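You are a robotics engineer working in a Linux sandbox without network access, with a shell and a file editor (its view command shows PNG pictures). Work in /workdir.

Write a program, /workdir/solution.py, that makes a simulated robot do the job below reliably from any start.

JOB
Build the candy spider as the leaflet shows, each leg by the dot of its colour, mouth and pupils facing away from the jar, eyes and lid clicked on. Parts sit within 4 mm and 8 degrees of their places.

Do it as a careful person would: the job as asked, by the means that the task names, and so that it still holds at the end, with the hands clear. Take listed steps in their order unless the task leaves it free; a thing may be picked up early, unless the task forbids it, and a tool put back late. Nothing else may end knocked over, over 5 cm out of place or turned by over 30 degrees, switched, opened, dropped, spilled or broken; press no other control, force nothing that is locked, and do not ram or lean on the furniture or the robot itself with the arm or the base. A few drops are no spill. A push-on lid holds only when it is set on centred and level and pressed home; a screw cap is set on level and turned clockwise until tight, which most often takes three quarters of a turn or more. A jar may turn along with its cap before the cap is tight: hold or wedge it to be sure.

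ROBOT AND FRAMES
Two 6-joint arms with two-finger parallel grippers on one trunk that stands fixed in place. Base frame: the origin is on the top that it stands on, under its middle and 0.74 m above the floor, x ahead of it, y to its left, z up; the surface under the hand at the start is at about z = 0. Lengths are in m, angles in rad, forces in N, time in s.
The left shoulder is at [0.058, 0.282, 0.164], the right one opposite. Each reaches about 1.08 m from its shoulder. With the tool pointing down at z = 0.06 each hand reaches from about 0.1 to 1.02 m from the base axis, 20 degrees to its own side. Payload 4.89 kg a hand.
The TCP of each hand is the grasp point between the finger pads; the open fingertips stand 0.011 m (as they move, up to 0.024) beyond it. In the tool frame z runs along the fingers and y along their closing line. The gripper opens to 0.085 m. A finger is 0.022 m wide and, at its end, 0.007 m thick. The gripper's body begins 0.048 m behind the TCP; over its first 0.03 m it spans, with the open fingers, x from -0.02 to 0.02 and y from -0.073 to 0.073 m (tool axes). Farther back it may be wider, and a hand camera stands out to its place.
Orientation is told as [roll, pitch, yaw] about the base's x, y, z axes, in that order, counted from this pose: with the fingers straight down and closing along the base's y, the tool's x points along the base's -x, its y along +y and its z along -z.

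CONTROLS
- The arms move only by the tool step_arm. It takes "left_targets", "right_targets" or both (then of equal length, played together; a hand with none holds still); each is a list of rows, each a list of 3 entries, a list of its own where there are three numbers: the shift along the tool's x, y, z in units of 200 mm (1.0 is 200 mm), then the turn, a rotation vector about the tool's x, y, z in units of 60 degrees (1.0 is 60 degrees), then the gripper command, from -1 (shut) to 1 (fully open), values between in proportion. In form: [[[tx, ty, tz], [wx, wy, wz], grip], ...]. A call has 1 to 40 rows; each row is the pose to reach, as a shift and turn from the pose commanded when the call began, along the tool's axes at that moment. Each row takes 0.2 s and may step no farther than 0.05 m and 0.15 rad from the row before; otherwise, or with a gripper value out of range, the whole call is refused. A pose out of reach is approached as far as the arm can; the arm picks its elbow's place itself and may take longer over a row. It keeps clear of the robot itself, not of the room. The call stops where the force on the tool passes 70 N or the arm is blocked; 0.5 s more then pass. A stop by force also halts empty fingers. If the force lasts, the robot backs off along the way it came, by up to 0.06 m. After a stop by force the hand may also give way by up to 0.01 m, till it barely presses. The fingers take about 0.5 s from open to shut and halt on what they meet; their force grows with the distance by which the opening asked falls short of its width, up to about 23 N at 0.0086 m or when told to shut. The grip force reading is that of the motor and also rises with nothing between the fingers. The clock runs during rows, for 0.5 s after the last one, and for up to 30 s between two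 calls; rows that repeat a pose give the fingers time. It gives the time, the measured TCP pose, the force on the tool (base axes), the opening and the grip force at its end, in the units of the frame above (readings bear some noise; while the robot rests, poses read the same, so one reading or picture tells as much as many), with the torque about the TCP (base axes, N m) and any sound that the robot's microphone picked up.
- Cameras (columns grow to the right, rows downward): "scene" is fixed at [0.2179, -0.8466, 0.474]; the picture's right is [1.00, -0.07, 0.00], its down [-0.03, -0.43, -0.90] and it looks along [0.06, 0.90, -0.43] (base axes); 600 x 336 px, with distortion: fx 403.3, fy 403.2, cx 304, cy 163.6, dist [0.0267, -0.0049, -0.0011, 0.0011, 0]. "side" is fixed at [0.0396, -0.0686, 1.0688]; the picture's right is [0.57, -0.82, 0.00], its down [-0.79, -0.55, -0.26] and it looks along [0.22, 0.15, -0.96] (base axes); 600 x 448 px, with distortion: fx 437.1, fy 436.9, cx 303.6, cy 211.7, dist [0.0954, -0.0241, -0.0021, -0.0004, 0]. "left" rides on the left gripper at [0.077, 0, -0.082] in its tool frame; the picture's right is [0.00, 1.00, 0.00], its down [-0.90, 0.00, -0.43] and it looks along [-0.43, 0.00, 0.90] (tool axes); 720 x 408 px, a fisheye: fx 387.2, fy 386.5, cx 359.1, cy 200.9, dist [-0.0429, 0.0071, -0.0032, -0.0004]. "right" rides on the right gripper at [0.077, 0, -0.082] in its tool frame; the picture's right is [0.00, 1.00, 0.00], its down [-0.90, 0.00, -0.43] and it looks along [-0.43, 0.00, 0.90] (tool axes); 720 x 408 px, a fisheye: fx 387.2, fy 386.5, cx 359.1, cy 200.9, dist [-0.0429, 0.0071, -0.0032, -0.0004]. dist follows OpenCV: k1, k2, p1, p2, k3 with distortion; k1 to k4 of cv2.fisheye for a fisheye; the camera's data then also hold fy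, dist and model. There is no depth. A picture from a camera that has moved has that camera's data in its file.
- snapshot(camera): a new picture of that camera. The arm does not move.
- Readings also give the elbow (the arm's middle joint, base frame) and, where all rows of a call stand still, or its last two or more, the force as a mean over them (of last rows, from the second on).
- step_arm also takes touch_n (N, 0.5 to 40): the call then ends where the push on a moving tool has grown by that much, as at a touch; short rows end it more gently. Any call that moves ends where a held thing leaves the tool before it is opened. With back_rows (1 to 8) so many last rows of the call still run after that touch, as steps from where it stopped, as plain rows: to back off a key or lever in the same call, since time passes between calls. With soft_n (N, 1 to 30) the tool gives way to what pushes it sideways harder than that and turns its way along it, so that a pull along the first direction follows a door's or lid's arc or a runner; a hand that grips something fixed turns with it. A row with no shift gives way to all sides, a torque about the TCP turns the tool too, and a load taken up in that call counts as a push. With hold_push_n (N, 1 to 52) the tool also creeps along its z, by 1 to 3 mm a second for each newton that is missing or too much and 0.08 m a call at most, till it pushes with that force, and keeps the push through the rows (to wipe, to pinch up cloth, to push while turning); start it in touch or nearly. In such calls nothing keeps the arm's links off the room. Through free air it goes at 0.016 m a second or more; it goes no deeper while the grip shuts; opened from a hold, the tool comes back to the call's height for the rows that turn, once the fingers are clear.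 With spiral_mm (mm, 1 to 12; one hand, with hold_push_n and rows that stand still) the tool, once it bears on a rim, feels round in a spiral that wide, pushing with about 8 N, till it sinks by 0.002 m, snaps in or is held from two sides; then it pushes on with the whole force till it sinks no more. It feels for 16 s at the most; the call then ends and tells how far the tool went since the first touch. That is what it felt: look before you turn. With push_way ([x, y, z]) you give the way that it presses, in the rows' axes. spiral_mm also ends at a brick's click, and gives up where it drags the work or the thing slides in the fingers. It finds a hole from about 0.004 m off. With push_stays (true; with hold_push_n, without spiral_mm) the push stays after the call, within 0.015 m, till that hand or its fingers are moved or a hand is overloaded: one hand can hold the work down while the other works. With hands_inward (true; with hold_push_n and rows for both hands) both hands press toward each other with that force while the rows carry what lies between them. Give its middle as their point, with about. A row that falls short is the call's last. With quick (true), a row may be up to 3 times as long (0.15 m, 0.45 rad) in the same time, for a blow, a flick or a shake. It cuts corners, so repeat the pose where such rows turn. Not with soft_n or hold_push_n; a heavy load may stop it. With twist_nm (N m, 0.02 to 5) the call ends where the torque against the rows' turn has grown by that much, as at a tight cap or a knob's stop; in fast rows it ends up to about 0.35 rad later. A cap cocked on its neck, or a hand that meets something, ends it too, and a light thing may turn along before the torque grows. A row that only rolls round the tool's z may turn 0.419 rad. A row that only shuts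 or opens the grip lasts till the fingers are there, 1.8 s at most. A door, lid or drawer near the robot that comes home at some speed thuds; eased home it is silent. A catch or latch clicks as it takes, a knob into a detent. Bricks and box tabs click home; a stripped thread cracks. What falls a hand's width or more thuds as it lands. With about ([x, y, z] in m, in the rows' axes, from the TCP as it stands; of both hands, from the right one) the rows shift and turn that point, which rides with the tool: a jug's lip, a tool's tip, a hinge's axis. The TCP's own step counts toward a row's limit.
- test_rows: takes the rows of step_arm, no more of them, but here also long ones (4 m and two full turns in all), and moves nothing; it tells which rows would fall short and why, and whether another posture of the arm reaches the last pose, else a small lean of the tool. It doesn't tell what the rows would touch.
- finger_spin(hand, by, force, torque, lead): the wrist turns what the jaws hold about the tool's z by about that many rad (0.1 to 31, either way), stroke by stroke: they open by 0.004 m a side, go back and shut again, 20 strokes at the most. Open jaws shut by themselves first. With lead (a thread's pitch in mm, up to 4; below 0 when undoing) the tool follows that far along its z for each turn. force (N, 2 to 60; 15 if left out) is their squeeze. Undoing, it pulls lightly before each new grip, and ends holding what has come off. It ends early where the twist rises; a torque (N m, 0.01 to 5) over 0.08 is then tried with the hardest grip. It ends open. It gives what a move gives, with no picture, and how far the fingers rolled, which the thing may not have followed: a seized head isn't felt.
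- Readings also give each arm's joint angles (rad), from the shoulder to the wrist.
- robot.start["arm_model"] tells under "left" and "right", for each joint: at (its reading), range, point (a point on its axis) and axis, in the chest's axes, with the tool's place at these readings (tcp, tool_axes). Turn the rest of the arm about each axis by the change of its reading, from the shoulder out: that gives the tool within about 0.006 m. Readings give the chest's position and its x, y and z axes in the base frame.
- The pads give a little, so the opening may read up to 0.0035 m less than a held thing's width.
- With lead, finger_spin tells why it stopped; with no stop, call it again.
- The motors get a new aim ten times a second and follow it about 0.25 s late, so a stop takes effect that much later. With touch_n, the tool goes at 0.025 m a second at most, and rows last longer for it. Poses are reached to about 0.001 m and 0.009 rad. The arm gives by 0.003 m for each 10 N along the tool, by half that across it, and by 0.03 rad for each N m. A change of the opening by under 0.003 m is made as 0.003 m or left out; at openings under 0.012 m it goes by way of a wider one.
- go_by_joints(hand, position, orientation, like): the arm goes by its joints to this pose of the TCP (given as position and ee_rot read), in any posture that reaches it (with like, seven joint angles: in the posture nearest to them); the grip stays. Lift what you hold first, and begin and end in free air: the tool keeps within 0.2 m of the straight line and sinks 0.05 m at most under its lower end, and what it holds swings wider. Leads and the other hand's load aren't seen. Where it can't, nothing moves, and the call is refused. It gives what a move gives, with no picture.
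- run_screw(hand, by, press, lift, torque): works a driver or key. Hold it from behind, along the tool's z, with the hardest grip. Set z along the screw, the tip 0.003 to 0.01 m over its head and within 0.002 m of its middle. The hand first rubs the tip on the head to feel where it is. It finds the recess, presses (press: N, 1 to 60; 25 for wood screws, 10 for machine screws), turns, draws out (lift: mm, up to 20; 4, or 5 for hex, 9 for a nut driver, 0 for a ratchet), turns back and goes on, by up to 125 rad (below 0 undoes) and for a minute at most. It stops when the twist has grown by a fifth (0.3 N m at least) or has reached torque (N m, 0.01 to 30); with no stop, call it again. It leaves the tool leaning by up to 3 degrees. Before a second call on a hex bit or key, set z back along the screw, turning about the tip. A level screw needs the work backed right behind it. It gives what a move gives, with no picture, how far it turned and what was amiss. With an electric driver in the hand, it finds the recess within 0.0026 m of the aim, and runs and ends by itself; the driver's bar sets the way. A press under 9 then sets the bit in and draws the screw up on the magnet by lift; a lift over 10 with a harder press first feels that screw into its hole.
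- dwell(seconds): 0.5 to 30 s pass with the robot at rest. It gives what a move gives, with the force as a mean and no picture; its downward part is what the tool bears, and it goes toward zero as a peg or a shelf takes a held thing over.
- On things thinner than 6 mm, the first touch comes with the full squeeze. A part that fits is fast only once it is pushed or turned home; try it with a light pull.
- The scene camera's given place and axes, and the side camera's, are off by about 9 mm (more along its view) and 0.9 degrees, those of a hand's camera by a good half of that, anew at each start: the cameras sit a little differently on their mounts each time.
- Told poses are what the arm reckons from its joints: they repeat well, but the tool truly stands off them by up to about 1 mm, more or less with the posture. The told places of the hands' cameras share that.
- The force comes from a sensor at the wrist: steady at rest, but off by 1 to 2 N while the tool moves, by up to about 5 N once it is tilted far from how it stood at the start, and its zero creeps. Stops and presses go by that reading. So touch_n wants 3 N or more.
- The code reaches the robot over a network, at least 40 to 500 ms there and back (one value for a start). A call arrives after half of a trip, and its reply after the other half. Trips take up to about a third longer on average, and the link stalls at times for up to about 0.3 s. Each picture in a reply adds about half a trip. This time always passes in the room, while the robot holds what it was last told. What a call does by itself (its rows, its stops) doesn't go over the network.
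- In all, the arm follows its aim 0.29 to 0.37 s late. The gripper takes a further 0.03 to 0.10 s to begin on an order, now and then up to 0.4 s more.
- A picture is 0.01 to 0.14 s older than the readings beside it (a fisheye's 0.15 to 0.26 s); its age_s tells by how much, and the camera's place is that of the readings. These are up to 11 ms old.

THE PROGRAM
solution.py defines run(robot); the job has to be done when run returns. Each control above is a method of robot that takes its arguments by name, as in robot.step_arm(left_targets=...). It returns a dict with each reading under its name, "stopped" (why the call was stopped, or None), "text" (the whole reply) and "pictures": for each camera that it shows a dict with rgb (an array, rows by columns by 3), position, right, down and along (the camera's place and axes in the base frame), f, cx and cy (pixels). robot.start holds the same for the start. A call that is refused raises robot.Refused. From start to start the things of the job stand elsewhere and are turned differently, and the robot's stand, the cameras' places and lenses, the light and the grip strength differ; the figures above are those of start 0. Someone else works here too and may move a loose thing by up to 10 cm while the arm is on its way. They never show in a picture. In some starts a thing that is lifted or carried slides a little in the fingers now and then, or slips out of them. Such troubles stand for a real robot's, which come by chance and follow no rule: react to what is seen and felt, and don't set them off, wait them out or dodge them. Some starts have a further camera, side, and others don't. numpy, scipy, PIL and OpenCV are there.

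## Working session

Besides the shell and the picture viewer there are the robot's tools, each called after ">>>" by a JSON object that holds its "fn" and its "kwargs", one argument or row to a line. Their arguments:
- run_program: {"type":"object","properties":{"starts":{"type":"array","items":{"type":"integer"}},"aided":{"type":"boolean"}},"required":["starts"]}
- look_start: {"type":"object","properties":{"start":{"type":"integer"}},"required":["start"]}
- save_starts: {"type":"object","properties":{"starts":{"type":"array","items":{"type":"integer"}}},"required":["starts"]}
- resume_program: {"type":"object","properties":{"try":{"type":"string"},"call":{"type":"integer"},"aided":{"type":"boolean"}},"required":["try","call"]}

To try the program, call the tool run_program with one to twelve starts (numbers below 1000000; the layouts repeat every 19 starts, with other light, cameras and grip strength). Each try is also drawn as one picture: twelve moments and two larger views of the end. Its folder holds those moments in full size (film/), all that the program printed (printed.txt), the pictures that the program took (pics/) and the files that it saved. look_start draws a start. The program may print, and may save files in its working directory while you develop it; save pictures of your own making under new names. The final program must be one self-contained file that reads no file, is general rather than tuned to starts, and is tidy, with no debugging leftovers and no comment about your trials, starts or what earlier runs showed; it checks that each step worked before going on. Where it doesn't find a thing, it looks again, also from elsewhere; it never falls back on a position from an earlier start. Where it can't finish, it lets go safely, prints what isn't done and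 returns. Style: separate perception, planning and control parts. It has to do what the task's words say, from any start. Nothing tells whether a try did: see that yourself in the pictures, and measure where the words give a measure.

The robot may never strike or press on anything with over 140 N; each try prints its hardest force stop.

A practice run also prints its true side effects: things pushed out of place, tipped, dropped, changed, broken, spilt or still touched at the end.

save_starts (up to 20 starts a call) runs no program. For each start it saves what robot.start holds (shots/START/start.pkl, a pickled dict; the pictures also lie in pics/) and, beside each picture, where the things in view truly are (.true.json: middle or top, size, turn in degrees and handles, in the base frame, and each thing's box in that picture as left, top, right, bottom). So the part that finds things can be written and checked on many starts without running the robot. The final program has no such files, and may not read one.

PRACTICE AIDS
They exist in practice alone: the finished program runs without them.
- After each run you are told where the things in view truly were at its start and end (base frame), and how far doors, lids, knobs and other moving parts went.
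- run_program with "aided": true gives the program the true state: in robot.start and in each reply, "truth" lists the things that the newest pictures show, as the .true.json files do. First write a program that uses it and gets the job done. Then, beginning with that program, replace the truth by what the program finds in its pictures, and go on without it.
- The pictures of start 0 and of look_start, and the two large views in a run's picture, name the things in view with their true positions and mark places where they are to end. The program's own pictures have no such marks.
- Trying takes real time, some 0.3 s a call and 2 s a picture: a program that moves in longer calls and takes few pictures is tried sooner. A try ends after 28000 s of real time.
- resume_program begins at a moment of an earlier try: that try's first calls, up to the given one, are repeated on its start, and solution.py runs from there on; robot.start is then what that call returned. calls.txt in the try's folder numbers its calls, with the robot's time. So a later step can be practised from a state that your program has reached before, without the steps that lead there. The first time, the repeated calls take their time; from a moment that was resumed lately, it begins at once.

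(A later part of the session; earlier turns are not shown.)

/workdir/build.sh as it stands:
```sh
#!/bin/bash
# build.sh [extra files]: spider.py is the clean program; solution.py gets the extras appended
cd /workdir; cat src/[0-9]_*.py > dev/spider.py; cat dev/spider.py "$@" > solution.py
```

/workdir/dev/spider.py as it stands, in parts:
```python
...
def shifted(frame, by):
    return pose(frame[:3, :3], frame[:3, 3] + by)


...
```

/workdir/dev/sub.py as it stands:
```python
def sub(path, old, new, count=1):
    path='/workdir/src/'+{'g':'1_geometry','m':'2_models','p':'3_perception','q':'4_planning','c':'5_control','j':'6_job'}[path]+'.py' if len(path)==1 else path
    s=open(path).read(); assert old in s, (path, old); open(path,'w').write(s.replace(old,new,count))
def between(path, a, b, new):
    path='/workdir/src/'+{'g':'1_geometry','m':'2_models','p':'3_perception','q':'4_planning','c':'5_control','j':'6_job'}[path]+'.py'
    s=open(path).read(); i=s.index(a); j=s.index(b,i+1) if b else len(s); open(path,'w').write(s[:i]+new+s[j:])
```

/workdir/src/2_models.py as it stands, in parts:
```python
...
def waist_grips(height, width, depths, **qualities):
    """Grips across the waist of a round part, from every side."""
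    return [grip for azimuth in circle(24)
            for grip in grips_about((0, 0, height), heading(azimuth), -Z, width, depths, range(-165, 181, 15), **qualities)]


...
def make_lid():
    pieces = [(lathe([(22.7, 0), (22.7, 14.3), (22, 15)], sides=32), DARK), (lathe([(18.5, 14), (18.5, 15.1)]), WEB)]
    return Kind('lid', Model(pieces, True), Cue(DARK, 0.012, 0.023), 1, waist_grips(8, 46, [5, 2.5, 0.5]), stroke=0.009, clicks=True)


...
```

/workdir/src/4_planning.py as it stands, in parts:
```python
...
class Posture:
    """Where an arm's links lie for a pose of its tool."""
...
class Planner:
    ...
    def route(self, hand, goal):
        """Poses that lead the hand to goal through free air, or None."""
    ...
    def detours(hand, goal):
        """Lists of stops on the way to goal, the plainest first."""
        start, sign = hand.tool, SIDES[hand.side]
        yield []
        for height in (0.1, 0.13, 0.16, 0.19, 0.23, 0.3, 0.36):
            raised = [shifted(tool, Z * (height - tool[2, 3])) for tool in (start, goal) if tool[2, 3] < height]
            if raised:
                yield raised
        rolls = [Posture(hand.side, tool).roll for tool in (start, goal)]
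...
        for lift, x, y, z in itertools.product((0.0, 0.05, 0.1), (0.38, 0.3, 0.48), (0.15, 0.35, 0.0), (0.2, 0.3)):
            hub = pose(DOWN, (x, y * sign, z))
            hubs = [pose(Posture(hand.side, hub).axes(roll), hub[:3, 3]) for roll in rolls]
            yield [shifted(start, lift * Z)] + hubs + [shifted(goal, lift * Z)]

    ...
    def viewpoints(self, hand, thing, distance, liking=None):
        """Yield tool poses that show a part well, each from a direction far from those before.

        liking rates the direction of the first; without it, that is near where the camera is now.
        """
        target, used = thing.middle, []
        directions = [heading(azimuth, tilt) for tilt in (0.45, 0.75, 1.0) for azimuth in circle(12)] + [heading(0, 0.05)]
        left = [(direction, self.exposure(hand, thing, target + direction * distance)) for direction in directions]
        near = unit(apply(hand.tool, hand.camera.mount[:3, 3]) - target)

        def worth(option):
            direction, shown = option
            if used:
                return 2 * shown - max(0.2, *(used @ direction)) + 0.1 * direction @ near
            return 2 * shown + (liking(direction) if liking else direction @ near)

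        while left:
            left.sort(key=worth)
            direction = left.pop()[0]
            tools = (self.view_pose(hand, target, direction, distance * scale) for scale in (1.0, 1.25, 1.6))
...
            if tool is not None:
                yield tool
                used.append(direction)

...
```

```bash
cd /workdir && ./py - <<'EOF'
from sub import *
sub('m','waist_grips(8, 46, [5])','waist_grips(8, 46, [5, 2.5, 0.5])')
sub('q','''            tool = next((tool for tool in tools if tool is not None), None)
''','''            tool = next((tool for tool in tools if tool is not None and self.route(hand, tool)), None)
''')
sub('q','''        rolls = [Posture(hand.side, tool).roll for tool in (start, goal)]
        for lift, x''','''        rolls = [Posture(hand.side, tool).roll for tool in (start, goal)]
        for way in (0.1 * (sign * Y + Z), 0.1 * (2 * sign * Y + Z)):
            yield [shifted(goal, way)]
            yield [shifted(start, way)]
        for lift, x''')
EOF
./build.sh dev/hook.py; timeout 570 ./py dev/t_plan.py
```

```text
0 r0i(-7,4) r15i(7,6) r0i(-2,8) r0i(-6,6) r0i(-2,8) r0i(-6,6) l0i(-7,5) l0i(-5,7) l0o(-3,8) l0i(-5,7) l15o(5,7) l15o(7,6) l0o(8,2) 14.3
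1 r0i(-7,4) r0o(-6,6) r0i(-2,8) r0i(2,8) r0i(-2,8) r0i(-6,6) l0i(-7,5) l0i(-5,7) l0o(-3,8) l0i(-5,7) l15o(7,6) l0o(-8,2) l0o(-6,6) 15.9
2 r0i(-7,4) r15i(7,6) r0i(-2,8) r0i(2,8) r0i(-2,8) r15i(-7,6) l0i(-7,5) l0i(-5,7) l0i(-3,8) l0i(-5,7) l0o(-4,7) l0o(-8,2) l15o(-6,2) 24.1
3 r0i(-7,4) r15i(-6,4) r0i(-2,8) r0i(2,8) r0i(-2,8) r0i(-6,6) l0i(-7,5) l0i(-5,7) l0i(-3,8) l0i(-7,5) l15o(-5,7) l0o(-7,2) l0o(8,2) 12.4
4 r0i(-7,4) r15o(-6,4) r0i(-2,8) r0i(2,8) r0i(-2,8) r0i(-2,8) l0i(-7,5) l0i(-5,7) r0i(-5,7) l0i(-7,5) l15o(-4,6) l0o(-8,2) l0o(-6,6) 10.7
5 r0i(-7,4) r15o(-6,4) r0i(-2,8) r0i(2,8) r0i(-2,8) r0i(-6,6) l0i(-7,5) l0i(-5,7) l0i(-3,8) l0i(-7,5) head:rest(-8,4) l0o(-4,7) l0o(-7,4) l0o(8,2) 14.6
6 r0i(-7,4) r0o(-8,2) r0i(-2,8) r0i(2,8) r0i(-2,8) r0i(-6,6) l0i(-7,5) l0i(-5,7) l0o(-3,8) l0i(-5,7) head:rest(-2,6) l0o(-4,7) l0o(-8,2) right eye:rest(-8,2) l0o(-6,6) 19.5
7 r0i(-7,4) r15i(-4,6) r0i(-2,8) r0i(2,8) r0i(-2,8) r0i(-6,6) l0i(-7,5) l0i(-5,7) l0o(-3,8) l0i(-5,7) head:rest(-8,4) l0o(-4,7) l0o(-8,2) l0o(-6,6) 14.5
8 r0i(-7,4) r15i(5,7) r0i(-2,8) r0i(2,8) r0i(-2,8) r0i(-6,6) l0i(-7,5) l0i(-5,7) l0o(-3,8) l0i(-5,7) head:rest(-8,4) l0o(-4,7) l0o(-8,2) l0o(-6,6) 14.0
9 r0i(-4,7) r15i(-6,4) r0i(-2,8) r0i(2,8) r0i(-2,8) r0i(-6,6) l0i(-7,5) l0i(-5,7) l0o(-3,8) l0i(-5,7) head:rest(-8,4) l0o(-4,7) l0o(-8,2) l0o(-6,6) 14.3
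10 r0i(-4,7) r15i(7,6) r0i(-2,8) r0i(2,8) r0i(-2,8) r0i(-6,6) l0i(-7,5) l0i(-5,7) l0i(-3,8) l0i(-7,5) l15o(-6,4) l0o(-7,4) l0o(8,2) 9.9
11 r0i(-7,4) r15i(-6,4) r0i(-2,8) r0i(2,8) r0i(-2,8) r0i(-6,6) l0i(-7,5) l0i(-5,7) l0i(-3,8) l0i(-7,5) l15o(-7,6) l0o(-7,4) l0o(8,2) 10.5
12 r0i(-7,4) r15o(7,6) r0i(-2,8) r0i(2,8) r0i(-2,8) r15i(-7,6) l0i(-7,5) l0i(-5,7) l0i(-3,8) l0i(-5,7) l0o(-4,7) l0o(-8,2) right eye:rest(-5,5) l0o(-6,6) 18.8
13 r0i(-7,4) r15o(-6,4) r0i(-2,8) r0i(2,8) r0i(-2,8) r0i(-6,6) l0i(-7,5) l0i(-5,7) l0i(-3,8) l0i(-7,5) l15o(5,7) l0o(-7,2) l0o(8,2) 9.0
14 r0i(-7,4) r15i(-6,4) r0i(-2,8) r0i(2,8) r0i(-2,8) r0i(-6,6) l0i(-7,5) l0i(-5,7) l0i(-3,8) l0i(-7,5) l15o(7,6) l0o(-7,2) l0o(8,2) 10.8
15 r0i(-4,7) r15i(-6,4) r0i(-2,8) r0i(2,8) r0i(-2,8) r0i(-6,6) l0i(-7,5) l0i(-5,7) l0o(-3,8) l0i(-5,7) l15o(7,6) l0o(-8,2) l0o(-6,6) 11.0
16 r0i(-7,4) r15o(-6,4) r0i(-2,8) r0i(-6,6) r0i(-2,8) r0i(-6,6) l0i(-7,5) l0i(-5,7) l0o(-3,8) l0i(-5,7) head:rest(-8,4) l0o(-4,7) l0o(-8,2) l15o(-6,2) 15.0
17 r0i(-7,4) r0o(-6,6) r0i(-2,8) r0i(2,8) r0i(-2,8) r0i(-2,8) l0i(-7,5) l0i(-5,7) r0i(-5,7) l0i(-7,5) l15o(5,7) l0o(-8,2) l0o(-6,6) 8.4
18 r0i(-4,7) r0o(-8,2) r0i(-2,8) r0i(2,8) r0i(-2,8) r0i(-2,8) l0i(-7,5) l0i(-5,7) l0o(-3,8) l0i(-5,7) head:rest(-6,7) l0o(-4,7) l0o(-8,2) l0o(-6,6) 13.3
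```

>>> {"fn": "run_program", "kwargs": {
  "starts": [4,8,11,14,15],
  "aided": true
}}

```text
start 4: the program ran to its end; ended at 1060 s after 427 calls; force stops 0; side effects: none; picture: runs/019_start4/film.png
truly, at the start (base frame, m): spider body middle [0.368, -0.06, 0.017], turned -90.0 degrees; long spider leg middle [0.264, 0.17, 0.051], turned 90.0 degrees; short spider leg middle [0.264, -0.28, 0.044], turned -90.0 degrees; short spider leg middle [0.324, -0.28, 0.044], turned -90.0 degrees; long spider leg middle [0.324, 0.17, 0.051], turned 90.0 degrees; long spider leg middle [0.384, 0.17, 0.051], turned 90.0 degrees; short spider leg middle [0.384, -0.28, 0.044], turned -90.0 degrees; short spider leg middle [0.444, -0.28, 0.044], turned -90.0 degrees; long spider leg middle [0.444, 0.17, 0.051], turned 90.0 degrees; spider head middle [0.232, 0.293, 0.029], turned -100.0 degrees; globe jar middle [0.461, -0.44, 0.044], turned 28.0 degrees; googly eye middle [0.367, 0.313, 0.017], turned 47.0 degrees; googly eye middle [0.507, 0.348, 0.017], turned 90.0 degrees; cobweb lid middle [0.298, -0.391, 0.014], turned 50.0 degrees; candy spider leaflet middle [0.644, -0.06, 0.133], turned -90.0 degrees; spider board middle [0.374, -0.06, 0.014], turned -90.0 degrees
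truly, at the end (base frame, m): spider body middle [0.369, -0.06, 0.017], turned -90.0 degrees; long spider leg middle [0.29, -0.008, 0.051], turned 141.0 degrees; short spider leg middle [0.33, 0.009, 0.044], turned 111.0 degrees; short spider leg middle [0.333, -0.13, 0.044], turned -107.0 degrees; long spider leg middle [0.418, -0.112, 0.051], turned -39.0 degrees; long spider leg middle [0.419, -0.008, 0.051], turned 39.0 degrees; short spider leg middle [0.375, -0.13, 0.044], turned -73.0 degrees; short spider leg middle [0.375, 0.01, 0.044], turned 74.0 degrees; long spider leg middle [0.29, -0.112, 0.051], turned -141.0 degrees; spider head middle [0.232, 0.293, 0.029], turned -100.0 degrees; globe jar middle [0.432, -0.06, 0.05], turned 57.0 degrees; googly eye middle [0.367, 0.313, 0.017], turned 47.0 degrees; googly eye middle [0.507, 0.348, 0.017], turned 90.0 degrees; cobweb lid middle [0.432, -0.06, 0.087], turned 160.0 degrees
purple leg at 39 degrees: the purple leg left the fingers
purple leg at -141 degrees: the purple leg left the fingers
head: there is no way to take the head
head: there is no way to take the head
head: there is no way to take the head
head: there is no way to take the head
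head: there is no way to take the head
head: there is no way to take the head
head: there is no way to take the head
head: there is no way to take the head
head: there is no way to take the head
head: there is no way to take the head
Not done: head, left eye, right eye.

start 8: the program ran to its end; ended at 1127 s after 473 calls; force stops 0; side effects: none; picture: runs/019_start8/film.png
truly, at the start (base frame, m): spider body middle [0.368, -0.01, 0.017], turned -90.0 degrees; long spider leg middle [0.264, 0.22, 0.051], turned 90.0 degrees; short spider leg middle [0.264, -0.23, 0.044], turned -90.0 degrees; short spider leg middle [0.324, -0.23, 0.044], turned -90.0 degrees; long spider leg middle [0.324, 0.22, 0.051], turned 90.0 degrees; long spider leg middle [0.384, 0.22, 0.051], turned 90.0 degrees; short spider leg middle [0.384, -0.23, 0.044], turned -90.0 degrees; short spider leg middle [0.444, -0.23, 0.044], turned -90.0 degrees; long spider leg middle [0.444, 0.22, 0.051], turned 90.0 degrees; spider head middle [0.225, 0.395, 0.04], turned -137.0 degrees; globe jar middle [0.483, -0.412, 0.044], turned 6.0 degrees; googly eye middle [0.412, 0.416, 0.017], turned -179.0 degrees; googly eye middle [0.493, 0.477, 0.011], turned -156.0 degrees; cobweb lid middle [0.284, -0.345, 0.014], turned -90.0 degrees; candy spider leaflet middle [0.646, -0.05, 0.133], turned -90.0 degrees; spider board middle [0.374, -0.01, 0.014], turned -90.0 degrees
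truly, at the end (base frame, m): spider body middle [0.369, -0.01, 0.017], turned -90.0 degrees; long spider leg middle [0.29, 0.042, 0.051], turned 141.0 degrees; short spider leg middle [0.333, 0.06, 0.044], turned 107.0 degrees; short spider leg middle [0.333, -0.08, 0.044], turned -107.0 degrees; long spider leg middle [0.418, -0.062, 0.051], turned -39.0 degrees; long spider leg middle [0.418, 0.042, 0.051], turned 39.0 degrees; short spider leg middle [0.375, -0.08, 0.044], turned -73.0 degrees; short spider leg middle [0.375, 0.06, 0.044], turned 73.0 degrees; long spider leg middle [0.29, -0.063, 0.051], turned -141.0 degrees; spider head middle [0.29, -0.01, 0.046], turned -90.0 degrees; globe jar middle [0.432, -0.01, 0.05], turned -100.0 degrees; googly eye middle [0.287, -0.023, 0.083], turned -90.0 degrees; googly eye middle [0.287, 0.002, 0.083], turned -90.0 degrees; cobweb lid middle [0.432, -0.01, 0.086], turned 46.0 degrees
right eye: there is no way to take the eye
right eye: there is no way to take the eye

start 11: the program ran to its end; ended at 1029 s after 394 calls; force stops 0; side effects: none; picture: runs/019_start11/film.png
truly, at the start (base frame, m): spider body middle [0.318, -0.06, 0.017], turned -90.0 degrees; long spider leg middle [0.214, 0.17, 0.051], turned 90.0 degrees; short spider leg middle [0.214, -0.28, 0.044], turned -90.0 degrees; short spider leg middle [0.274, -0.28, 0.044], turned -90.0 degrees; long spider leg middle [0.274, 0.17, 0.051], turned 90.0 degrees; long spider leg middle [0.334, 0.17, 0.051], turned 90.0 degrees; short spider leg middle [0.334, -0.28, 0.044], turned -90.0 degrees; short spider leg middle [0.394, -0.28, 0.044], turned -90.0 degrees; long spider leg middle [0.394, 0.17, 0.051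], turned 90.0 degrees; spider head middle [0.183, 0.32, 0.04], turned 165.0 degrees; globe jar middle [0.308, -0.557, 0.03], turned 33.0 degrees; googly eye middle [0.325, 0.325, 0.017], turned -170.0 degrees; googly eye middle [0.408, 0.328, 0.017], turned 143.0 degrees; cobweb lid middle [0.265, -0.382, 0.014], turned -17.0 degrees; candy spider leaflet middle [0.597, -0.089, 0.133], turned -90.0 degrees; spider board middle [0.324, -0.06, 0.014], turned -90.0 degrees
truly, at the end (base frame, m): spider body middle [0.319, -0.06, 0.017], turned -90.0 degrees; long spider leg middle [0.239, -0.008, 0.051], turned 141.0 degrees; short spider leg middle [0.283, 0.01, 0.044], turned 107.0 degrees; short spider leg middle [0.283, -0.13, 0.044], turned -107.0 degrees; long spider leg middle [0.368, -0.113, 0.051], turned -39.0 degrees; long spider leg middle [0.368, -0.008, 0.051], turned 39.0 degrees; short spider leg middle [0.326, -0.13, 0.044], turned -73.0 degrees; short spider leg middle [0.326, 0.01, 0.044], turned 73.0 degrees; long spider leg middle [0.24, -0.113, 0.051], turned -141.0 degrees; spider head middle [0.217, 0.204, 0.029], turned 54.0 degrees; globe jar middle [0.383, -0.06, 0.05], turned 153.0 degrees; googly eye middle [0.325, 0.325, 0.017], turned -170.0 degrees; googly eye middle [0.408, 0.328, 0.017], turned 143.0 degrees; cobweb lid middle [0.383, -0.06, 0.086], turned 164.0 degrees
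head: the head is no longer where it was
head: there is no way to take the head
head: there is no way to take the head
head: there is no way to take the head
head: there is no way to take the head
head: there is no way to take the head
head: there is no way to take the head
head: there is no way to take the head
head: there is no way to take the head
head: there is no way to take the head
Not done: head, left eye, right eye.

start 14: the program ran to its end; ended at 1848 s after 599 calls; force stops 0; side effects: none; picture: runs/019_start14/film.png
truly, at the start (base frame, m): spider body middle [0.318, -0.06, 0.017], turned -90.0 degrees; long spider leg middle [0.214, 0.17, 0.051], turned 90.0 degrees; short spider leg middle [0.214, -0.28, 0.044], turned -90.0 degrees; short spider leg middle [0.274, -0.28, 0.044], turned -90.0 degrees; long spider leg middle [0.274, 0.17, 0.051], turned 90.0 degrees; long spider leg middle [0.334, 0.17, 0.051], turned 90.0 degrees; short spider leg middle [0.334, -0.28, 0.044], turned -90.0 degrees; short spider leg middle [0.394, -0.28, 0.044], turned -90.0 degrees; long spider leg middle [0.394, 0.17, 0.051], turned 90.0 degrees; spider head middle [0.153, 0.248, 0.034], turned 66.0 degrees; globe jar middle [0.446, -0.434, 0.044], turned 149.0 degrees; googly eye middle [0.328, 0.418, 0.011], turned 68.0 degrees; googly eye middle [0.45, 0.285, 0.017], turned 77.0 degrees; cobweb lid middle [0.281, -0.418, 0.014], turned -70.0 degrees; candy spider leaflet middle [0.596, -0.104, 0.133], turned -90.0 degrees; spider board middle [0.324, -0.06, 0.014], turned -90.0 degrees
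truly, at the end (base frame, m): spider body middle [0.319, -0.06, 0.017], turned -90.0 degrees; long spider leg middle [0.094, 0.052, 0.006], turned -167.0 degrees; short spider leg middle [0.283, 0.01, 0.044], turned 107.0 degrees; short spider leg middle [0.283, -0.13, 0.044], turned -107.0 degrees; long spider leg middle [0.369, -0.112, 0.051], turned -39.0 degrees; long spider leg middle [0.368, -0.008, 0.051], turned 39.0 degrees; short spider leg middle [0.325, -0.13, 0.044], turned -73.0 degrees; short spider leg middle [0.326, 0.01, 0.044], turned 73.0 degrees; long spider leg middle [0.394, 0.17, 0.051], turned 90.0 degrees; spider head middle [0.24, -0.06, 0.046], turned -90.0 degrees; globe jar middle [0.383, -0.06, 0.05], turned -61.0 degrees; googly eye middle [0.433, 0.242, 0.017], turned 7.0 degrees; googly eye middle [0.237, -0.073, 0.083], turned -90.0 degrees; cobweb lid middle [0.383, -0.06, 0.087], turned -79.0 degrees
purple leg at 141 degrees: the purple leg left the fingers
purple leg at 141 degrees: there is no way to take the purple leg
purple leg at 141 degrees: there is no way to take the purple leg
purple leg at 141 degrees: there is no way to take the purple leg
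purple leg at 141 degrees: there is no way to take the purple leg
purple leg at 141 degrees: there is no way to take the purple leg
purple leg at 141 degrees: there is no way to take the purple leg
purple leg at 141 degrees: there is no way to take the purple leg
purple leg at 141 degrees: there is no way to take the purple leg
purple leg at 141 degrees: there is no way to take the purple leg
purple leg at -141 degrees: there is no way to take the purple leg
purple leg at -141 degrees: there is no way to take the purple leg
purple leg at -141 degrees: there is no way to take the purple leg
purple leg at -141 degrees: there is no way to take the purple leg
purple leg at -141 degrees: there is no way to take the purple leg
purple leg at -141 degrees: there is no way to take the purple leg
purple leg at -141 degrees: there is no way to take the purple leg
purple leg at -141 degrees: there is no way to take the purple leg
purple leg at -141 degrees: there is no way to take the purple leg
purple leg at -141 degrees: there is no way to take the purple leg
right eye: the eye left the fingers
right eye: there is no way to take the eye
right eye: there is no way to take the eye
right eye: there is no way to take the eye
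right eye: there is no way to take the eye
right eye: there is no way to take the eye
right eye: there is no way to take the eye
right eye: there is no way to take the eye
right eye: there is no way to take the eye
Not done: purple leg at 141 degrees, purple leg at -141 degrees, right eye.

start 15: the program ran to its end; ended at 1069 s after 429 calls; force stops 0; side effects: none; picture: runs/019_start15/film.png
truly, at the start (base frame, m): spider body middle [0.368, -0.01, 0.017], turned -90.0 degrees; long spider leg middle [0.264, 0.22, 0.051], turned 90.0 degrees; short spider leg middle [0.264, -0.23, 0.044], turned -90.0 degrees; short spider leg middle [0.324, -0.23, 0.044], turned -90.0 degrees; long spider leg middle [0.324, 0.22, 0.051], turned 90.0 degrees; long spider leg middle [0.384, 0.22, 0.051], turned 90.0 degrees; short spider leg middle [0.384, -0.23, 0.044], turned -90.0 degrees; short spider leg middle [0.444, -0.23, 0.044], turned -90.0 degrees; long spider leg middle [0.444, 0.22, 0.051], turned 90.0 degrees; spider head middle [0.175, 0.281, 0.034], turned 92.0 degrees; globe jar middle [0.448, -0.382, 0.044], turned -36.0 degrees; googly eye middle [0.355, 0.298, 0.017], turned 19.0 degrees; googly eye middle [0.511, 0.27, 0.017], turned -159.0 degrees; cobweb lid middle [0.301, -0.445, 0.013], turned -176.0 degrees; candy spider leaflet middle [0.644, -0.01, 0.133], turned -90.0 degrees; spider board middle [0.374, -0.01, 0.014], turned -90.0 degrees
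truly, at the end (base frame, m): spider body middle [0.369, -0.01, 0.017], turned -90.0 degrees; long spider leg middle [0.289, 0.042, 0.051], turned 141.0 degrees; short spider leg middle [0.333, 0.06, 0.044], turned 107.0 degrees; short spider leg middle [0.333, -0.08, 0.044], turned -107.0 degrees; long spider leg middle [0.419, -0.062, 0.051], turned -39.0 degrees; long spider leg middle [0.419, 0.042, 0.051], turned 39.0 degrees; short spider leg middle [0.375, -0.08, 0.044], turned -73.0 degrees; short spider leg middle [0.375, 0.06, 0.044], turned 73.0 degrees; long spider leg middle [0.29, -0.063, 0.051], turned -141.0 degrees; spider head middle [0.29, -0.01, 0.046], turned -90.0 degrees; globe jar middle [0.433, -0.01, 0.05], turned -50.0 degrees; googly eye middle [0.287, -0.023, 0.083], turned -90.0 degrees; googly eye middle [0.287, 0.003, 0.083], turned -90.0 degrees; cobweb lid middle [0.433, -0.01, 0.086], turned 13.0 degrees
jar: the jar left the fingers
```

```bash
cd /workdir; for s in 4 8 11 14 15; do echo "-- $s"; grep -E '^== |lower short' runs/019_start$s/trace.txt | sed -E 's/ \(call.*//; s/  lower short ([-0-9.]+).*/\1/; s/ leg at//; s/ degrees//' | tr '\n' ' ' | sed 's/== /| /g'; echo; done; grep -v '^    #' runs/019_start4/trace.txt | cut -c1-250 | awk '/^== purple leg at 39/{f=1} /^== purple leg at -39/{f=0} f' | grep -v '  register'; for s in 4 11; do grep -v '^    #' runs/019_start$s/trace.txt | cut -c1-190 | awk '/^== head/{f=1} f' | head -16; done
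```

```text
-- 4
| jar 1.8 | lid 0.6 | orange -73 -0.4 | orange -107 0.3 | orange 73 -0.3 | orange 107 0.3 | purple 39 | purple 39 0.1 | purple -39 0.5 | purple 141 -0.2 | purple -141 | purple -141 0.4 | head | head | head | head | head | head | head | head | head | head 
-- 8
| jar 0.8 | lid 1.1 | orange -73 0.1 | orange -107 0.0 | orange 73 0.3 | orange 107 -0.6 | purple 39 0.5 | purple -39 0.2 | purple 141 0.0 | purple -141 -0.1 | head 3.7 | head 0.7 | left eye 2.1 | right eye | right eye | right eye 4.2 | right eye 1.4 
-- 11
| jar 1.9 | lid 1.7 | orange -73 -0.4 | orange -107 0.1 | orange 73 -0.1 | orange 107 -0.2 | purple 39 0.2 | purple -39 0.2 | purple 141 0.2 | purple -141 0.2 | head | head | head | head | head | head | head | head | head | head 
-- 14
| jar 1.4 | lid 1.0 | orange -73 -0.1 | orange -107 0.3 | orange 73 0.9 | orange 107 -0.1 | purple 39 0.4 | purple -39 0.4 | purple 141 | purple 141 | purple 141 | purple 141 | purple 141 | purple 141 | purple 141 | purple 141 | purple 141 | purple 141 | purple -141 | purple -141 | purple -141 | purple -141 | purple -141 | purple -141 | purple -141 | purple -141 | purple -141 | purple -141 | head -0.4 | left eye 1.3 | right eye | right eye | right eye 3.8 | right eye | right eye | right eye | right eye | right eye | right eye | right eye 
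-- 15
| jar | jar 0.6 | lid 0.6 | orange -73 -0.7 | orange -107 0.3 | orange 73 0.5 | orange 107 0.3 | purple 39 0.0 | purple -39 -0.4 | purple 141 -0.3 | purple -141 0.1 | head -0.1 | left eye 2.1 | right eye 1.9 
== purple leg at 39 degrees (call 200, 208s)
  choose purple leg of 1: left cl [0. 1. 0.] po [ 0.  0. -1.] at [0.036 0.    0.071] open 0.036 goal [ 0.384 -0.036  0.028] tilt 0 0.1s
  confirm purple leg [204] d [0.1 0.1 0. ] s0.78 ERR [ 0.1 -0.9 -0.3] yaw 0.0 tilt 0.0/0
!!! purple leg at 39 degrees: the purple leg left the fingers
  locate purple leg [212, 215, 217] at [0.3958 0.0752 0.0029] tilt 77 s0.14 m-0.11 ERR [68.8  0.2 -9.1] yaw -178.6 tilt 76.5/90 1.2s
  locate purple leg [212, 215, 217] at [0.3279 0.0739 0.0117] tilt 90 s0.68 m1.05 ERR [ 0.9 -1.1 -0.3] yaw 0.3 tilt 89.8/90 1.1s
  locate purple leg [219, 222, 225] at [0.3278 0.0742 0.0115] tilt 90 s0.66 m1.04 ERR [ 0.8 -0.8 -0.5] yaw 0.3 tilt 90.1/90 1.1s
== purple leg at 39 degrees (call 225, 240s)
  choose purple leg of 1: None 0.0s
  handover left cl [-1.  0.  0.] po [0. 1. 0.] at [ 0.    -0.02   0.005] open 0.037 goal [0.428 0.058 0.083] tilt 45 | right cl [0. 1. 0.] po [ 0.  0. -1.] at [0.036 0.    0.071] open 0.036 goal [ 0.384 -0.036  0.028] tilt 0 0.2s
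  confirm purple leg [228] d [ 0.2 -0.2 -0.3] s0.68 ERR [ 1.  -0.8 -0.6] yaw 0.1 tilt 90.1/90
  refit purple leg [236, 237] d [-1.2 -1.6  3.1] r [-0.2 -3.4 -0.9] s0.55 ERR [ 0.6 -0.3  0.8] yaw 0.6 tilt 45.3/45
  refit purple leg [239, 240] d [-1.2 -1.5  3. ] r [-0.4 -3.3 -0.9] s0.56 ERR [ 0.6 -0.4  0.7] yaw 0.6 tilt 45.5/45
  refit purple leg [250, 251] d [-0.4 -0.  -0.5] r [-0.   0.1  0. ] s0.58 ERR [ 0.1 -0.8  1. ] yaw 0.1 tilt 0.2/0
  misfit purple leg 3.3mm 0.1deg tip [-0.1  0.5  3.2] rot [-0.1 -0.   0. ]
  lower short 0.1 1.8s
  refit purple leg [254, 255] d [-0.4 -0.  -0.4] r [-0.   0.1  0. ] s0.66 ERR [-0.4  0.   0.4] yaw 0.1 tilt 0.2/0
  misfit purple leg 0.4mm 0.2deg tip [ 0.  -0.2 -0.4] rot [-0.1 -0.   0.1]
  refit purple leg [258, 259] d [ 0.1 -0.  -1.6] r [-0.1  0.3 -0.1] s0.67 ERR [-0.6  0.1  0.3] yaw 0.0 tilt 0.4/0
  misfit purple leg 1.6mm 0.3deg tip [-0.1 -0.  -1.4] rot [-0.1  0.3 -0.1]
== head (call 359, 435s)
  locate head [362, 364, 367] at [0.2325 0.2929 0.0291] tilt 103 s0.52 m0.83 ERR [ 0.5 -0.1  0.1] yaw -169.6 tilt 102.8/103 1.1s
  locate head [362, 364, 367] at [0.2325 0.2929 0.0291] tilt 103 s0.52 m0.83 ERR [ 0.5 -0.1  0.1] yaw -169.5 tilt 102.8/103 1.0s
  choose head of 1: None 0.0s
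  choose head of 48: None 0.2s
!!! head: there is no way to take the head
== head (call 367, 461s)
  locate head [369, 371, 373] at [0.2326 0.2927 0.0288] tilt 103 s0.54 m0.87 ERR [ 0.6 -0.3 -0.2] yaw -171.7 tilt 102.7/103 2.0s
  choose head of 1: None 0.0s
  choose head of 48: None 0.5s
!!! head: there is no way to take the head
== head (call 373, 476s)
  locate head [375, 377, 379] at [0.2322 0.2926 0.0293] tilt 103 s0.58 m0.87 ERR [ 0.2 -0.4  0.3] yaw -170.0 tilt 103.3/103 1.1s
  choose head of 1: None 0.0s
  choose head of 48: None 0.2s
!!! head: there is no way to take the head
== head (call 290, 316s)
  locate head [295, 297, 300] at [0.183  0.3201 0.0395] tilt 0 s0.61 m0.97 ERR [-0.   0.1 -0.5] yaw 0.5 tilt 0.0/0 0.7s
  choose head of 1: left cl [-0.97  0.26  0.  ] po [ 0.07  0.25 -0.97] at [-0.001 -0.003  0.034] open 0.072 goal [ 0.239 -0.06   0.027] tilt 0 1.0s
  confirm head [304] d [-0.2  1.   0.1] s0.02 ERR [-34.2 117.2  10.6] yaw 111.5 tilt 0.0/103
!!! head: the head is no longer where it was
== head (call 304, 347s)
  locate head [307, 310, 313] at [0.1858 0.3179 0.0495] tilt 146 s0.04 m-0.31 ERR [-31.2 113.9  20.5] yaw -115.4 tilt 146.1/103 1.0s
  locate head [307, 310, 313] at [0.2171 0.2044 0.0291] tilt 97 s0.56 m0.78 ERR [0.1 0.4 0.1] yaw -76.5 tilt 97.2/103 0.8s
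  locate head [315, 317, 319] at [0.2165 0.2041 0.029 ] tilt 103 s0.52 m0.88 ERR [-0.5  0.1 -0. ] yaw 115.8 tilt 102.6/103 1.1s
  locate head [315, 317, 319] at [0.2165 0.2041 0.029 ] tilt 103 s0.52 m0.88 ERR [-0.5  0.1 -0. ] yaw 115.8 tilt 102.5/103 1.0s
  choose head of 1: None 0.0s
  choose head of 48: None 0.3s
!!! head: there is no way to take the head
== head (call 319, 381s)
  locate head [321, 323, 325] at [0.2167 0.204  0.0292] tilt 103 s0.57 m0.95 ERR [-0.3  0.   0.2] yaw 116.4 tilt 102.9/103 1.1s
  choose head of 1: None 0.0s
```

```bash
cd /workdir && grep -v '^    #' runs/019_start14/trace.txt | cut -c1-190 | awk '/^== purple leg at 141/{f=1} f' | head -14;  grep -v '^    #' runs/019_start14/trace.txt | cut -c1-190 | awk '/^== right eye/{f=1} f' | head -42; grep -v '^    #' runs/019_start8/trace.txt | cut -c1-190 | awk '/^== right eye/{f=1} f' | head -24; for s in 4 14 15; do grep -B4 'left the fingers' runs/019_start$s/trace.txt | cut -c1-220; done
```

```text
== purple leg at 141 degrees (call 244, 254s)
  choose purple leg of 1: left cl [0. 1. 0.] po [ 0.  0. -1.] at [0.036 0.    0.071] open 0.036 goal [ 0.274 -0.036  0.028] tilt 0 0.0s
  confirm purple leg [248] d [-0.3  0.2  0.2] s0.76 ERR [-0.2 -0.5 -0.2] yaw -0.1 tilt 0.1/0
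!!! purple leg at 141 degrees: the purple leg left the fingers
  locate purple leg [256, 259, 261] at [0.2366 0.1106 0.0188] tilt 46 s0.02 m-0.18 ERR [142.6  58.6  12.8] yaw -17.8 tilt 46.5/90 1.1s
  locate purple leg [256, 259, 261] at [0.0945 0.0537 0.0058] tilt 90 s0.72 m0.95 ERR [ 0.5  1.7 -0.2] yaw -0.2 tilt 90.0/90 1.0s
  locate purple leg [263, 266, 269] at [0.0947 0.0535 0.0062] tilt 90 s0.68 m0.99 ERR [0.7 1.5 0.2] yaw -0.4 tilt 90.1/90 1.1s
== purple leg at 141 degrees (call 269, 283s)
  choose purple leg of 1: None 0.0s
  handover None 0.4s
!!! purple leg at 141 degrees: there is no way to take the purple leg
== purple leg at 141 degrees (call 269, 283s)
  locate purple leg [271, 273, 275] at [0.0944 0.0536 0.006 ] tilt 90 s0.69 m1.02 ERR [0.4 1.6 0. ] yaw -0.3 tilt 90.2/90 1.0s
  choose purple leg of 1: None 0.0s
== right eye (call 487, 845s)
  locate eye [491, 493, 495, 498] at [0.3276 0.4181 0.011 ] tilt 168 s0.73 m0.84 ERR [-0.4  0.1  0. ] yaw -179.6 tilt 168.1/168 0.7s
  locate eye [491, 493, 495, 498] at [0.2069 0.3646 0.007 ] tilt 83 s0.32 m0.38 ERR [-121.1  -53.4   -4. ] yaw 159.0 tilt 82.6/168 0.4s
  choose eye of 1: None 0.0s
  choose eye of 48: None 0.0s
  choose eye of 1152: left cl [0.97 0.26 0.  ] po [ 0.22 -0.84  0.5 ] at [-0.005  0.018  0.001] open 0.046 goal [0.431 0.33  0.016] tilt 85 5.0s
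  confirm eye [501] d [0.1 0.2 0.2] s0.67 ERR [-0.3  0.3  0.2] yaw -179.6 tilt 168.1/168
!!! right eye: the eye left the fingers
  locate eye [509, 511, 513, 515] at [0.3914 0.3605 0.0097] tilt 76 s0.29 m0.30 ERR [-7.6 10.5 -7.3] yaw -161.4 tilt 75.6/168 0.7s
  locate eye [509, 511, 513, 515] at [0.3991 0.3494 0.0168] tilt 168 s0.68 m0.80 ERR [ 0.1 -0.6 -0.2] yaw 178.1 tilt 168.5/168 0.7s
== right eye (call 515, 909s)
  choose eye of 1: None 0.0s
  choose eye of 48: None 0.0s
  choose eye of 1152: None 18.0s
!!! right eye: there is no way to take the eye
== right eye (call 515, 927s)
  locate eye [517, 519, 522, 524] at [0.3991 0.3493 0.0171] tilt 172 s0.61 m0.87 ERR [ 0.1 -0.7  0.1] yaw 179.0 tilt 171.8/168 0.7s
  choose eye of 1: None 0.0s
  choose eye of 48: None 0.0s
  choose eye of 1152: left cl [-0.26  0.97  0.  ] po [0.68 0.18 0.71] at [-0.014 -0.004 -0.004] open 0.046 goal [0.431 0.25  0.017] tilt 85 10.2s
  confirm eye [527] d [0.2 0.1 0.1] s0.64 ERR [ 0.3 -0.6  0.1] yaw 179.1 tilt 171.8/168
  lower short 3.8 3.4s
== right eye (call 534, 989s)
  locate eye [537, 539, 541, 543] at [0.4334 0.2416 0.0167] tilt 89 s0.77 m1.03 ERR [ 0.4 -0.4 -0.3] yaw -84.9 tilt 88.5/90 0.6s
  locate eye [537, 539, 541, 543] at [0.4731 0.1641 0.0083] tilt 114 s0.15 m0.15 ERR [ 40.1 -77.9  -8.7] yaw -34.8 tilt 113.7/90 0.4s
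  choose eye of 1: None 0.0s
  choose eye of 48: None 5.8s
!!! right eye: there is no way to take the eye
== right eye (call 543, 1012s)
  locate eye [545, 547, 549, 552] at [0.4334 0.2416 0.0167] tilt 89 s0.79 m1.09 ERR [ 0.4 -0.4 -0.3] yaw -86.6 tilt 89.3/90 0.5s
  choose eye of 1: None 0.0s
  choose eye of 48: None 4.5s
!!! right eye: there is no way to take the eye
== right eye (call 552, 1038s)
  locate eye [554, 556, 558, 561] at [0.4333 0.2416 0.0167] tilt 91 s0.79 m1.05 ERR [ 0.3 -0.4 -0.3] yaw -100.8 tilt 90.7/90 0.5s
  locate eye [554, 556, 558, 561] at [0.4564 0.1375 0.0266] tilt 143 s0.25 m0.25 ERR [  23.4 -104.5    9.6] yaw -67.6 tilt 143.4/90 0.3s
  choose eye of 1: None 0.0s
  choose eye of 48: None 4.6s
!!! right eye: there is no way to take the eye
== right eye (call 561, 1065s)
  locate eye [563, 566, 568, 570] at [0.4334 0.2415 0.0167] tilt 90 s0.78 m0.98 ERR [ 0.4 -0.5 -0.3] yaw 88.6 tilt 89.8/90 0.5s
  locate eye [563, 566, 568, 570] at [0.473  0.1543 0.0169] tilt 0 s0.25 m0.29 ERR [ 40.  -87.7  -0.1] yaw 49.4 tilt 0.0/90 0.3s
== right eye (call 387, 473s)
  locate eye [390, 392, 395, 397] at [0.4933 0.4775 0.0113] tilt 82 s0.64 m0.98 ERR [0.3 0.5 0.3] yaw 73.4 tilt 82.1/77 0.7s
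  locate eye [390, 392, 395, 397] at [0.4965 0.4081 0.0079] tilt 58 s0.14 m0.33 ERR [  3.5 -68.9  -3.1] yaw -174.6 tilt 58.0/77 0.4s
  choose eye of 1: None 0.3s
  choose eye of 48: None 3.3s
!!! right eye: there is no way to take the eye
== right eye (call 397, 500s)
  locate eye [399, 401, 404, 407] at [0.4932 0.4776 0.0113] tilt 82 s0.63 m0.99 ERR [0.2 0.6 0.3] yaw 74.5 tilt 81.7/77 0.7s
  choose eye of 1: None 0.3s
  choose eye of 48: None 3.2s
!!! right eye: there is no way to take the eye
== right eye (call 407, 526s)
  locate eye [409, 411, 414, 416] at [0.4934 0.4775 0.0113] tilt 79 s0.63 m0.91 ERR [0.4 0.5 0.3] yaw 68.3 tilt 78.9/77 0.6s
  locate eye [409, 411, 414, 416] at [0.6088 0.4795 0.0114] tilt 0 s0.16 m0.20 ERR [115.8   2.5   0.4] yaw -119.4 tilt 0.0/77 0.3s
  choose eye of 1: None 0.4s
  choose eye of 48: left cl [-0.87 -0.5   0.  ] po [-0.35  0.61 -0.71] at [ 0.007 -0.013  0.026] open 0.046 goal [0.484 0.37  0.006] tilt 0 1.7s
  confirm eye [419] d [0.1 0.1 0.1] s0.67 ERR [0.5 0.6 0.4] yaw 68.3 tilt 78.8/77
  lower short 4.2 2.4s
== right eye (call 426, 571s)
  locate eye [429, 432, 434, 436] at [0.4842 0.3695 0.0171] tilt 0 s0.66 m0.99 ERR [0.2 0.5 0.1] yaw 0.2 tilt 0.1/0 0.6s
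  locate eye [429, 432, 434, 436] at [0.5593 0.3844 0.0238] tilt 107 s0.17 m0.17 ERR [75.3 15.4  6.8] yaw -165.2 tilt 106.5/0 0.3s
  locate eye [429, 432, 434, 436] at [0.3917 0.4471 0.0236] tilt 49 s0.19 m0.19 ERR [-92.3  78.1   6.6] yaw 28.9 tilt 48.6/0 0.3s
  choose eye of 1: left cl [0.97 0.26 0.  ] po [ 0.  0. -1.] at [0.    0.    0.028] open 0.046 goal [0.287 0.002 0.071] tilt 1 0.0s
  confirm eye [440] d [-0.4 -0.2  0.1] s0.67 ERR [-0.2  0.3  0.2] yaw 0.2 tilt 0.1/0
    #205 l n11 t469 [0.3843 0.161  0.0969] F [0.3 0.4 0.5] w 0.0361 {'touch_n': 5}  
    #206 l n2 t471 [0.3842 0.1609 0.097 ] F [0.9 0.3 0.4] w 0.0122   
    #207 l n5 t472 [0.3843 0.1609 0.1227] F [-0.3  0.  -1. ] w 0.0122   
    #208 l n17 t475 [0.3996 0.0646 0.1897] F [-0.2  0.7 -0.6] w 0.0  stopped in row 9 (left hand): the held thing left the tool; the commanded pose i 
!!! purple leg at 39 degrees: the purple leg left the fingers
--
    #308 l n11 t715 [0.4446 0.1611 0.0966] F [-0.1  0.7 -0.8] w 0.0365 {'touch_n': 5}  
    #309 l n2 t716 [0.4446 0.1611 0.0967] F [-0.1  0.5 -0.3] w 0.0122   
    #310 l n5 t718 [0.4444 0.1612 0.123 ] F [ 0.4  0.3 -1.1] w 0.0122   
    #311 l n40 t722 [0.4253 0.1256 0.2304] F [-0.3  0.2 -0.2] w 0.0  stopped in row 14 (left hand): the held thing left the tool; the commanded pose  ['heard: thud']
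!!! purple leg at -141 degrees: the purple leg left the fingers
    #249 l n11 t565 [0.2138 0.1611 0.096 ] F [0.6 0.1 0.7] w 0.0357 {'touch_n': 5}  
    #250 l n2 t567 [0.2138 0.1612 0.0962] F [0.8 0.2 1. ] w 0.012   
    #251 l n5 t568 [0.2137 0.1611 0.1221] F [-0.2  0.3 -0.1] w 0.012   
    #252 l n27 t574 [0.2264 0.0945 0.19  ] F [ 1.2  0.7 -0.1] w 0.0  stopped in row 21 (left hand): the held thing left the tool; the commanded pose  
!!! purple leg at 141 degrees: the purple leg left the fingers
--
    #502 l n11 t1465 [0.3369 0.4313 0.0258] F [-1.   1.4 -1.3] w 0.0459 {'touch_n': 5}  
    #503 l n2 t1466 [0.3365 0.4303 0.0255] F [-0.5  2.3 -0.7] w 0.0213   
    #504 l n4 t1468 [0.3368 0.4312 0.0452] F [-1.   1.5 -2.7] w 0.0213   
    #505 l n31 t1472 [0.3924 0.3728 0.1004] F [-0.4  1.  -1.3] w 0.0  stopped in row 18 (left hand): the held thing left the tool; the commanded pose  
!!! right eye: the eye left the fingers
    #65 r n11 t155 [ 0.4482 -0.3815  0.0576] F [-0.3  0.1  0.4] w 0.0821 {'touch_n': 5}  
    #66 r n2 t157 [ 0.4481 -0.3814  0.0579] F [-0.3  0.4  0.4] w 0.0581   
    #67 r n5 t159 [ 0.448  -0.3813  0.0857] F [ 0.1  0.1 -1.3] w 0.0581   
    #68 r n27 t162 [ 0.4453 -0.3049  0.1599] F [-0.1 -0.7  0.2] w 0.0  stopped in row 8 (right hand): the held thing left the tool; the commanded pose  ['heard: thud']
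!!! jar: the jar left the fingers
```

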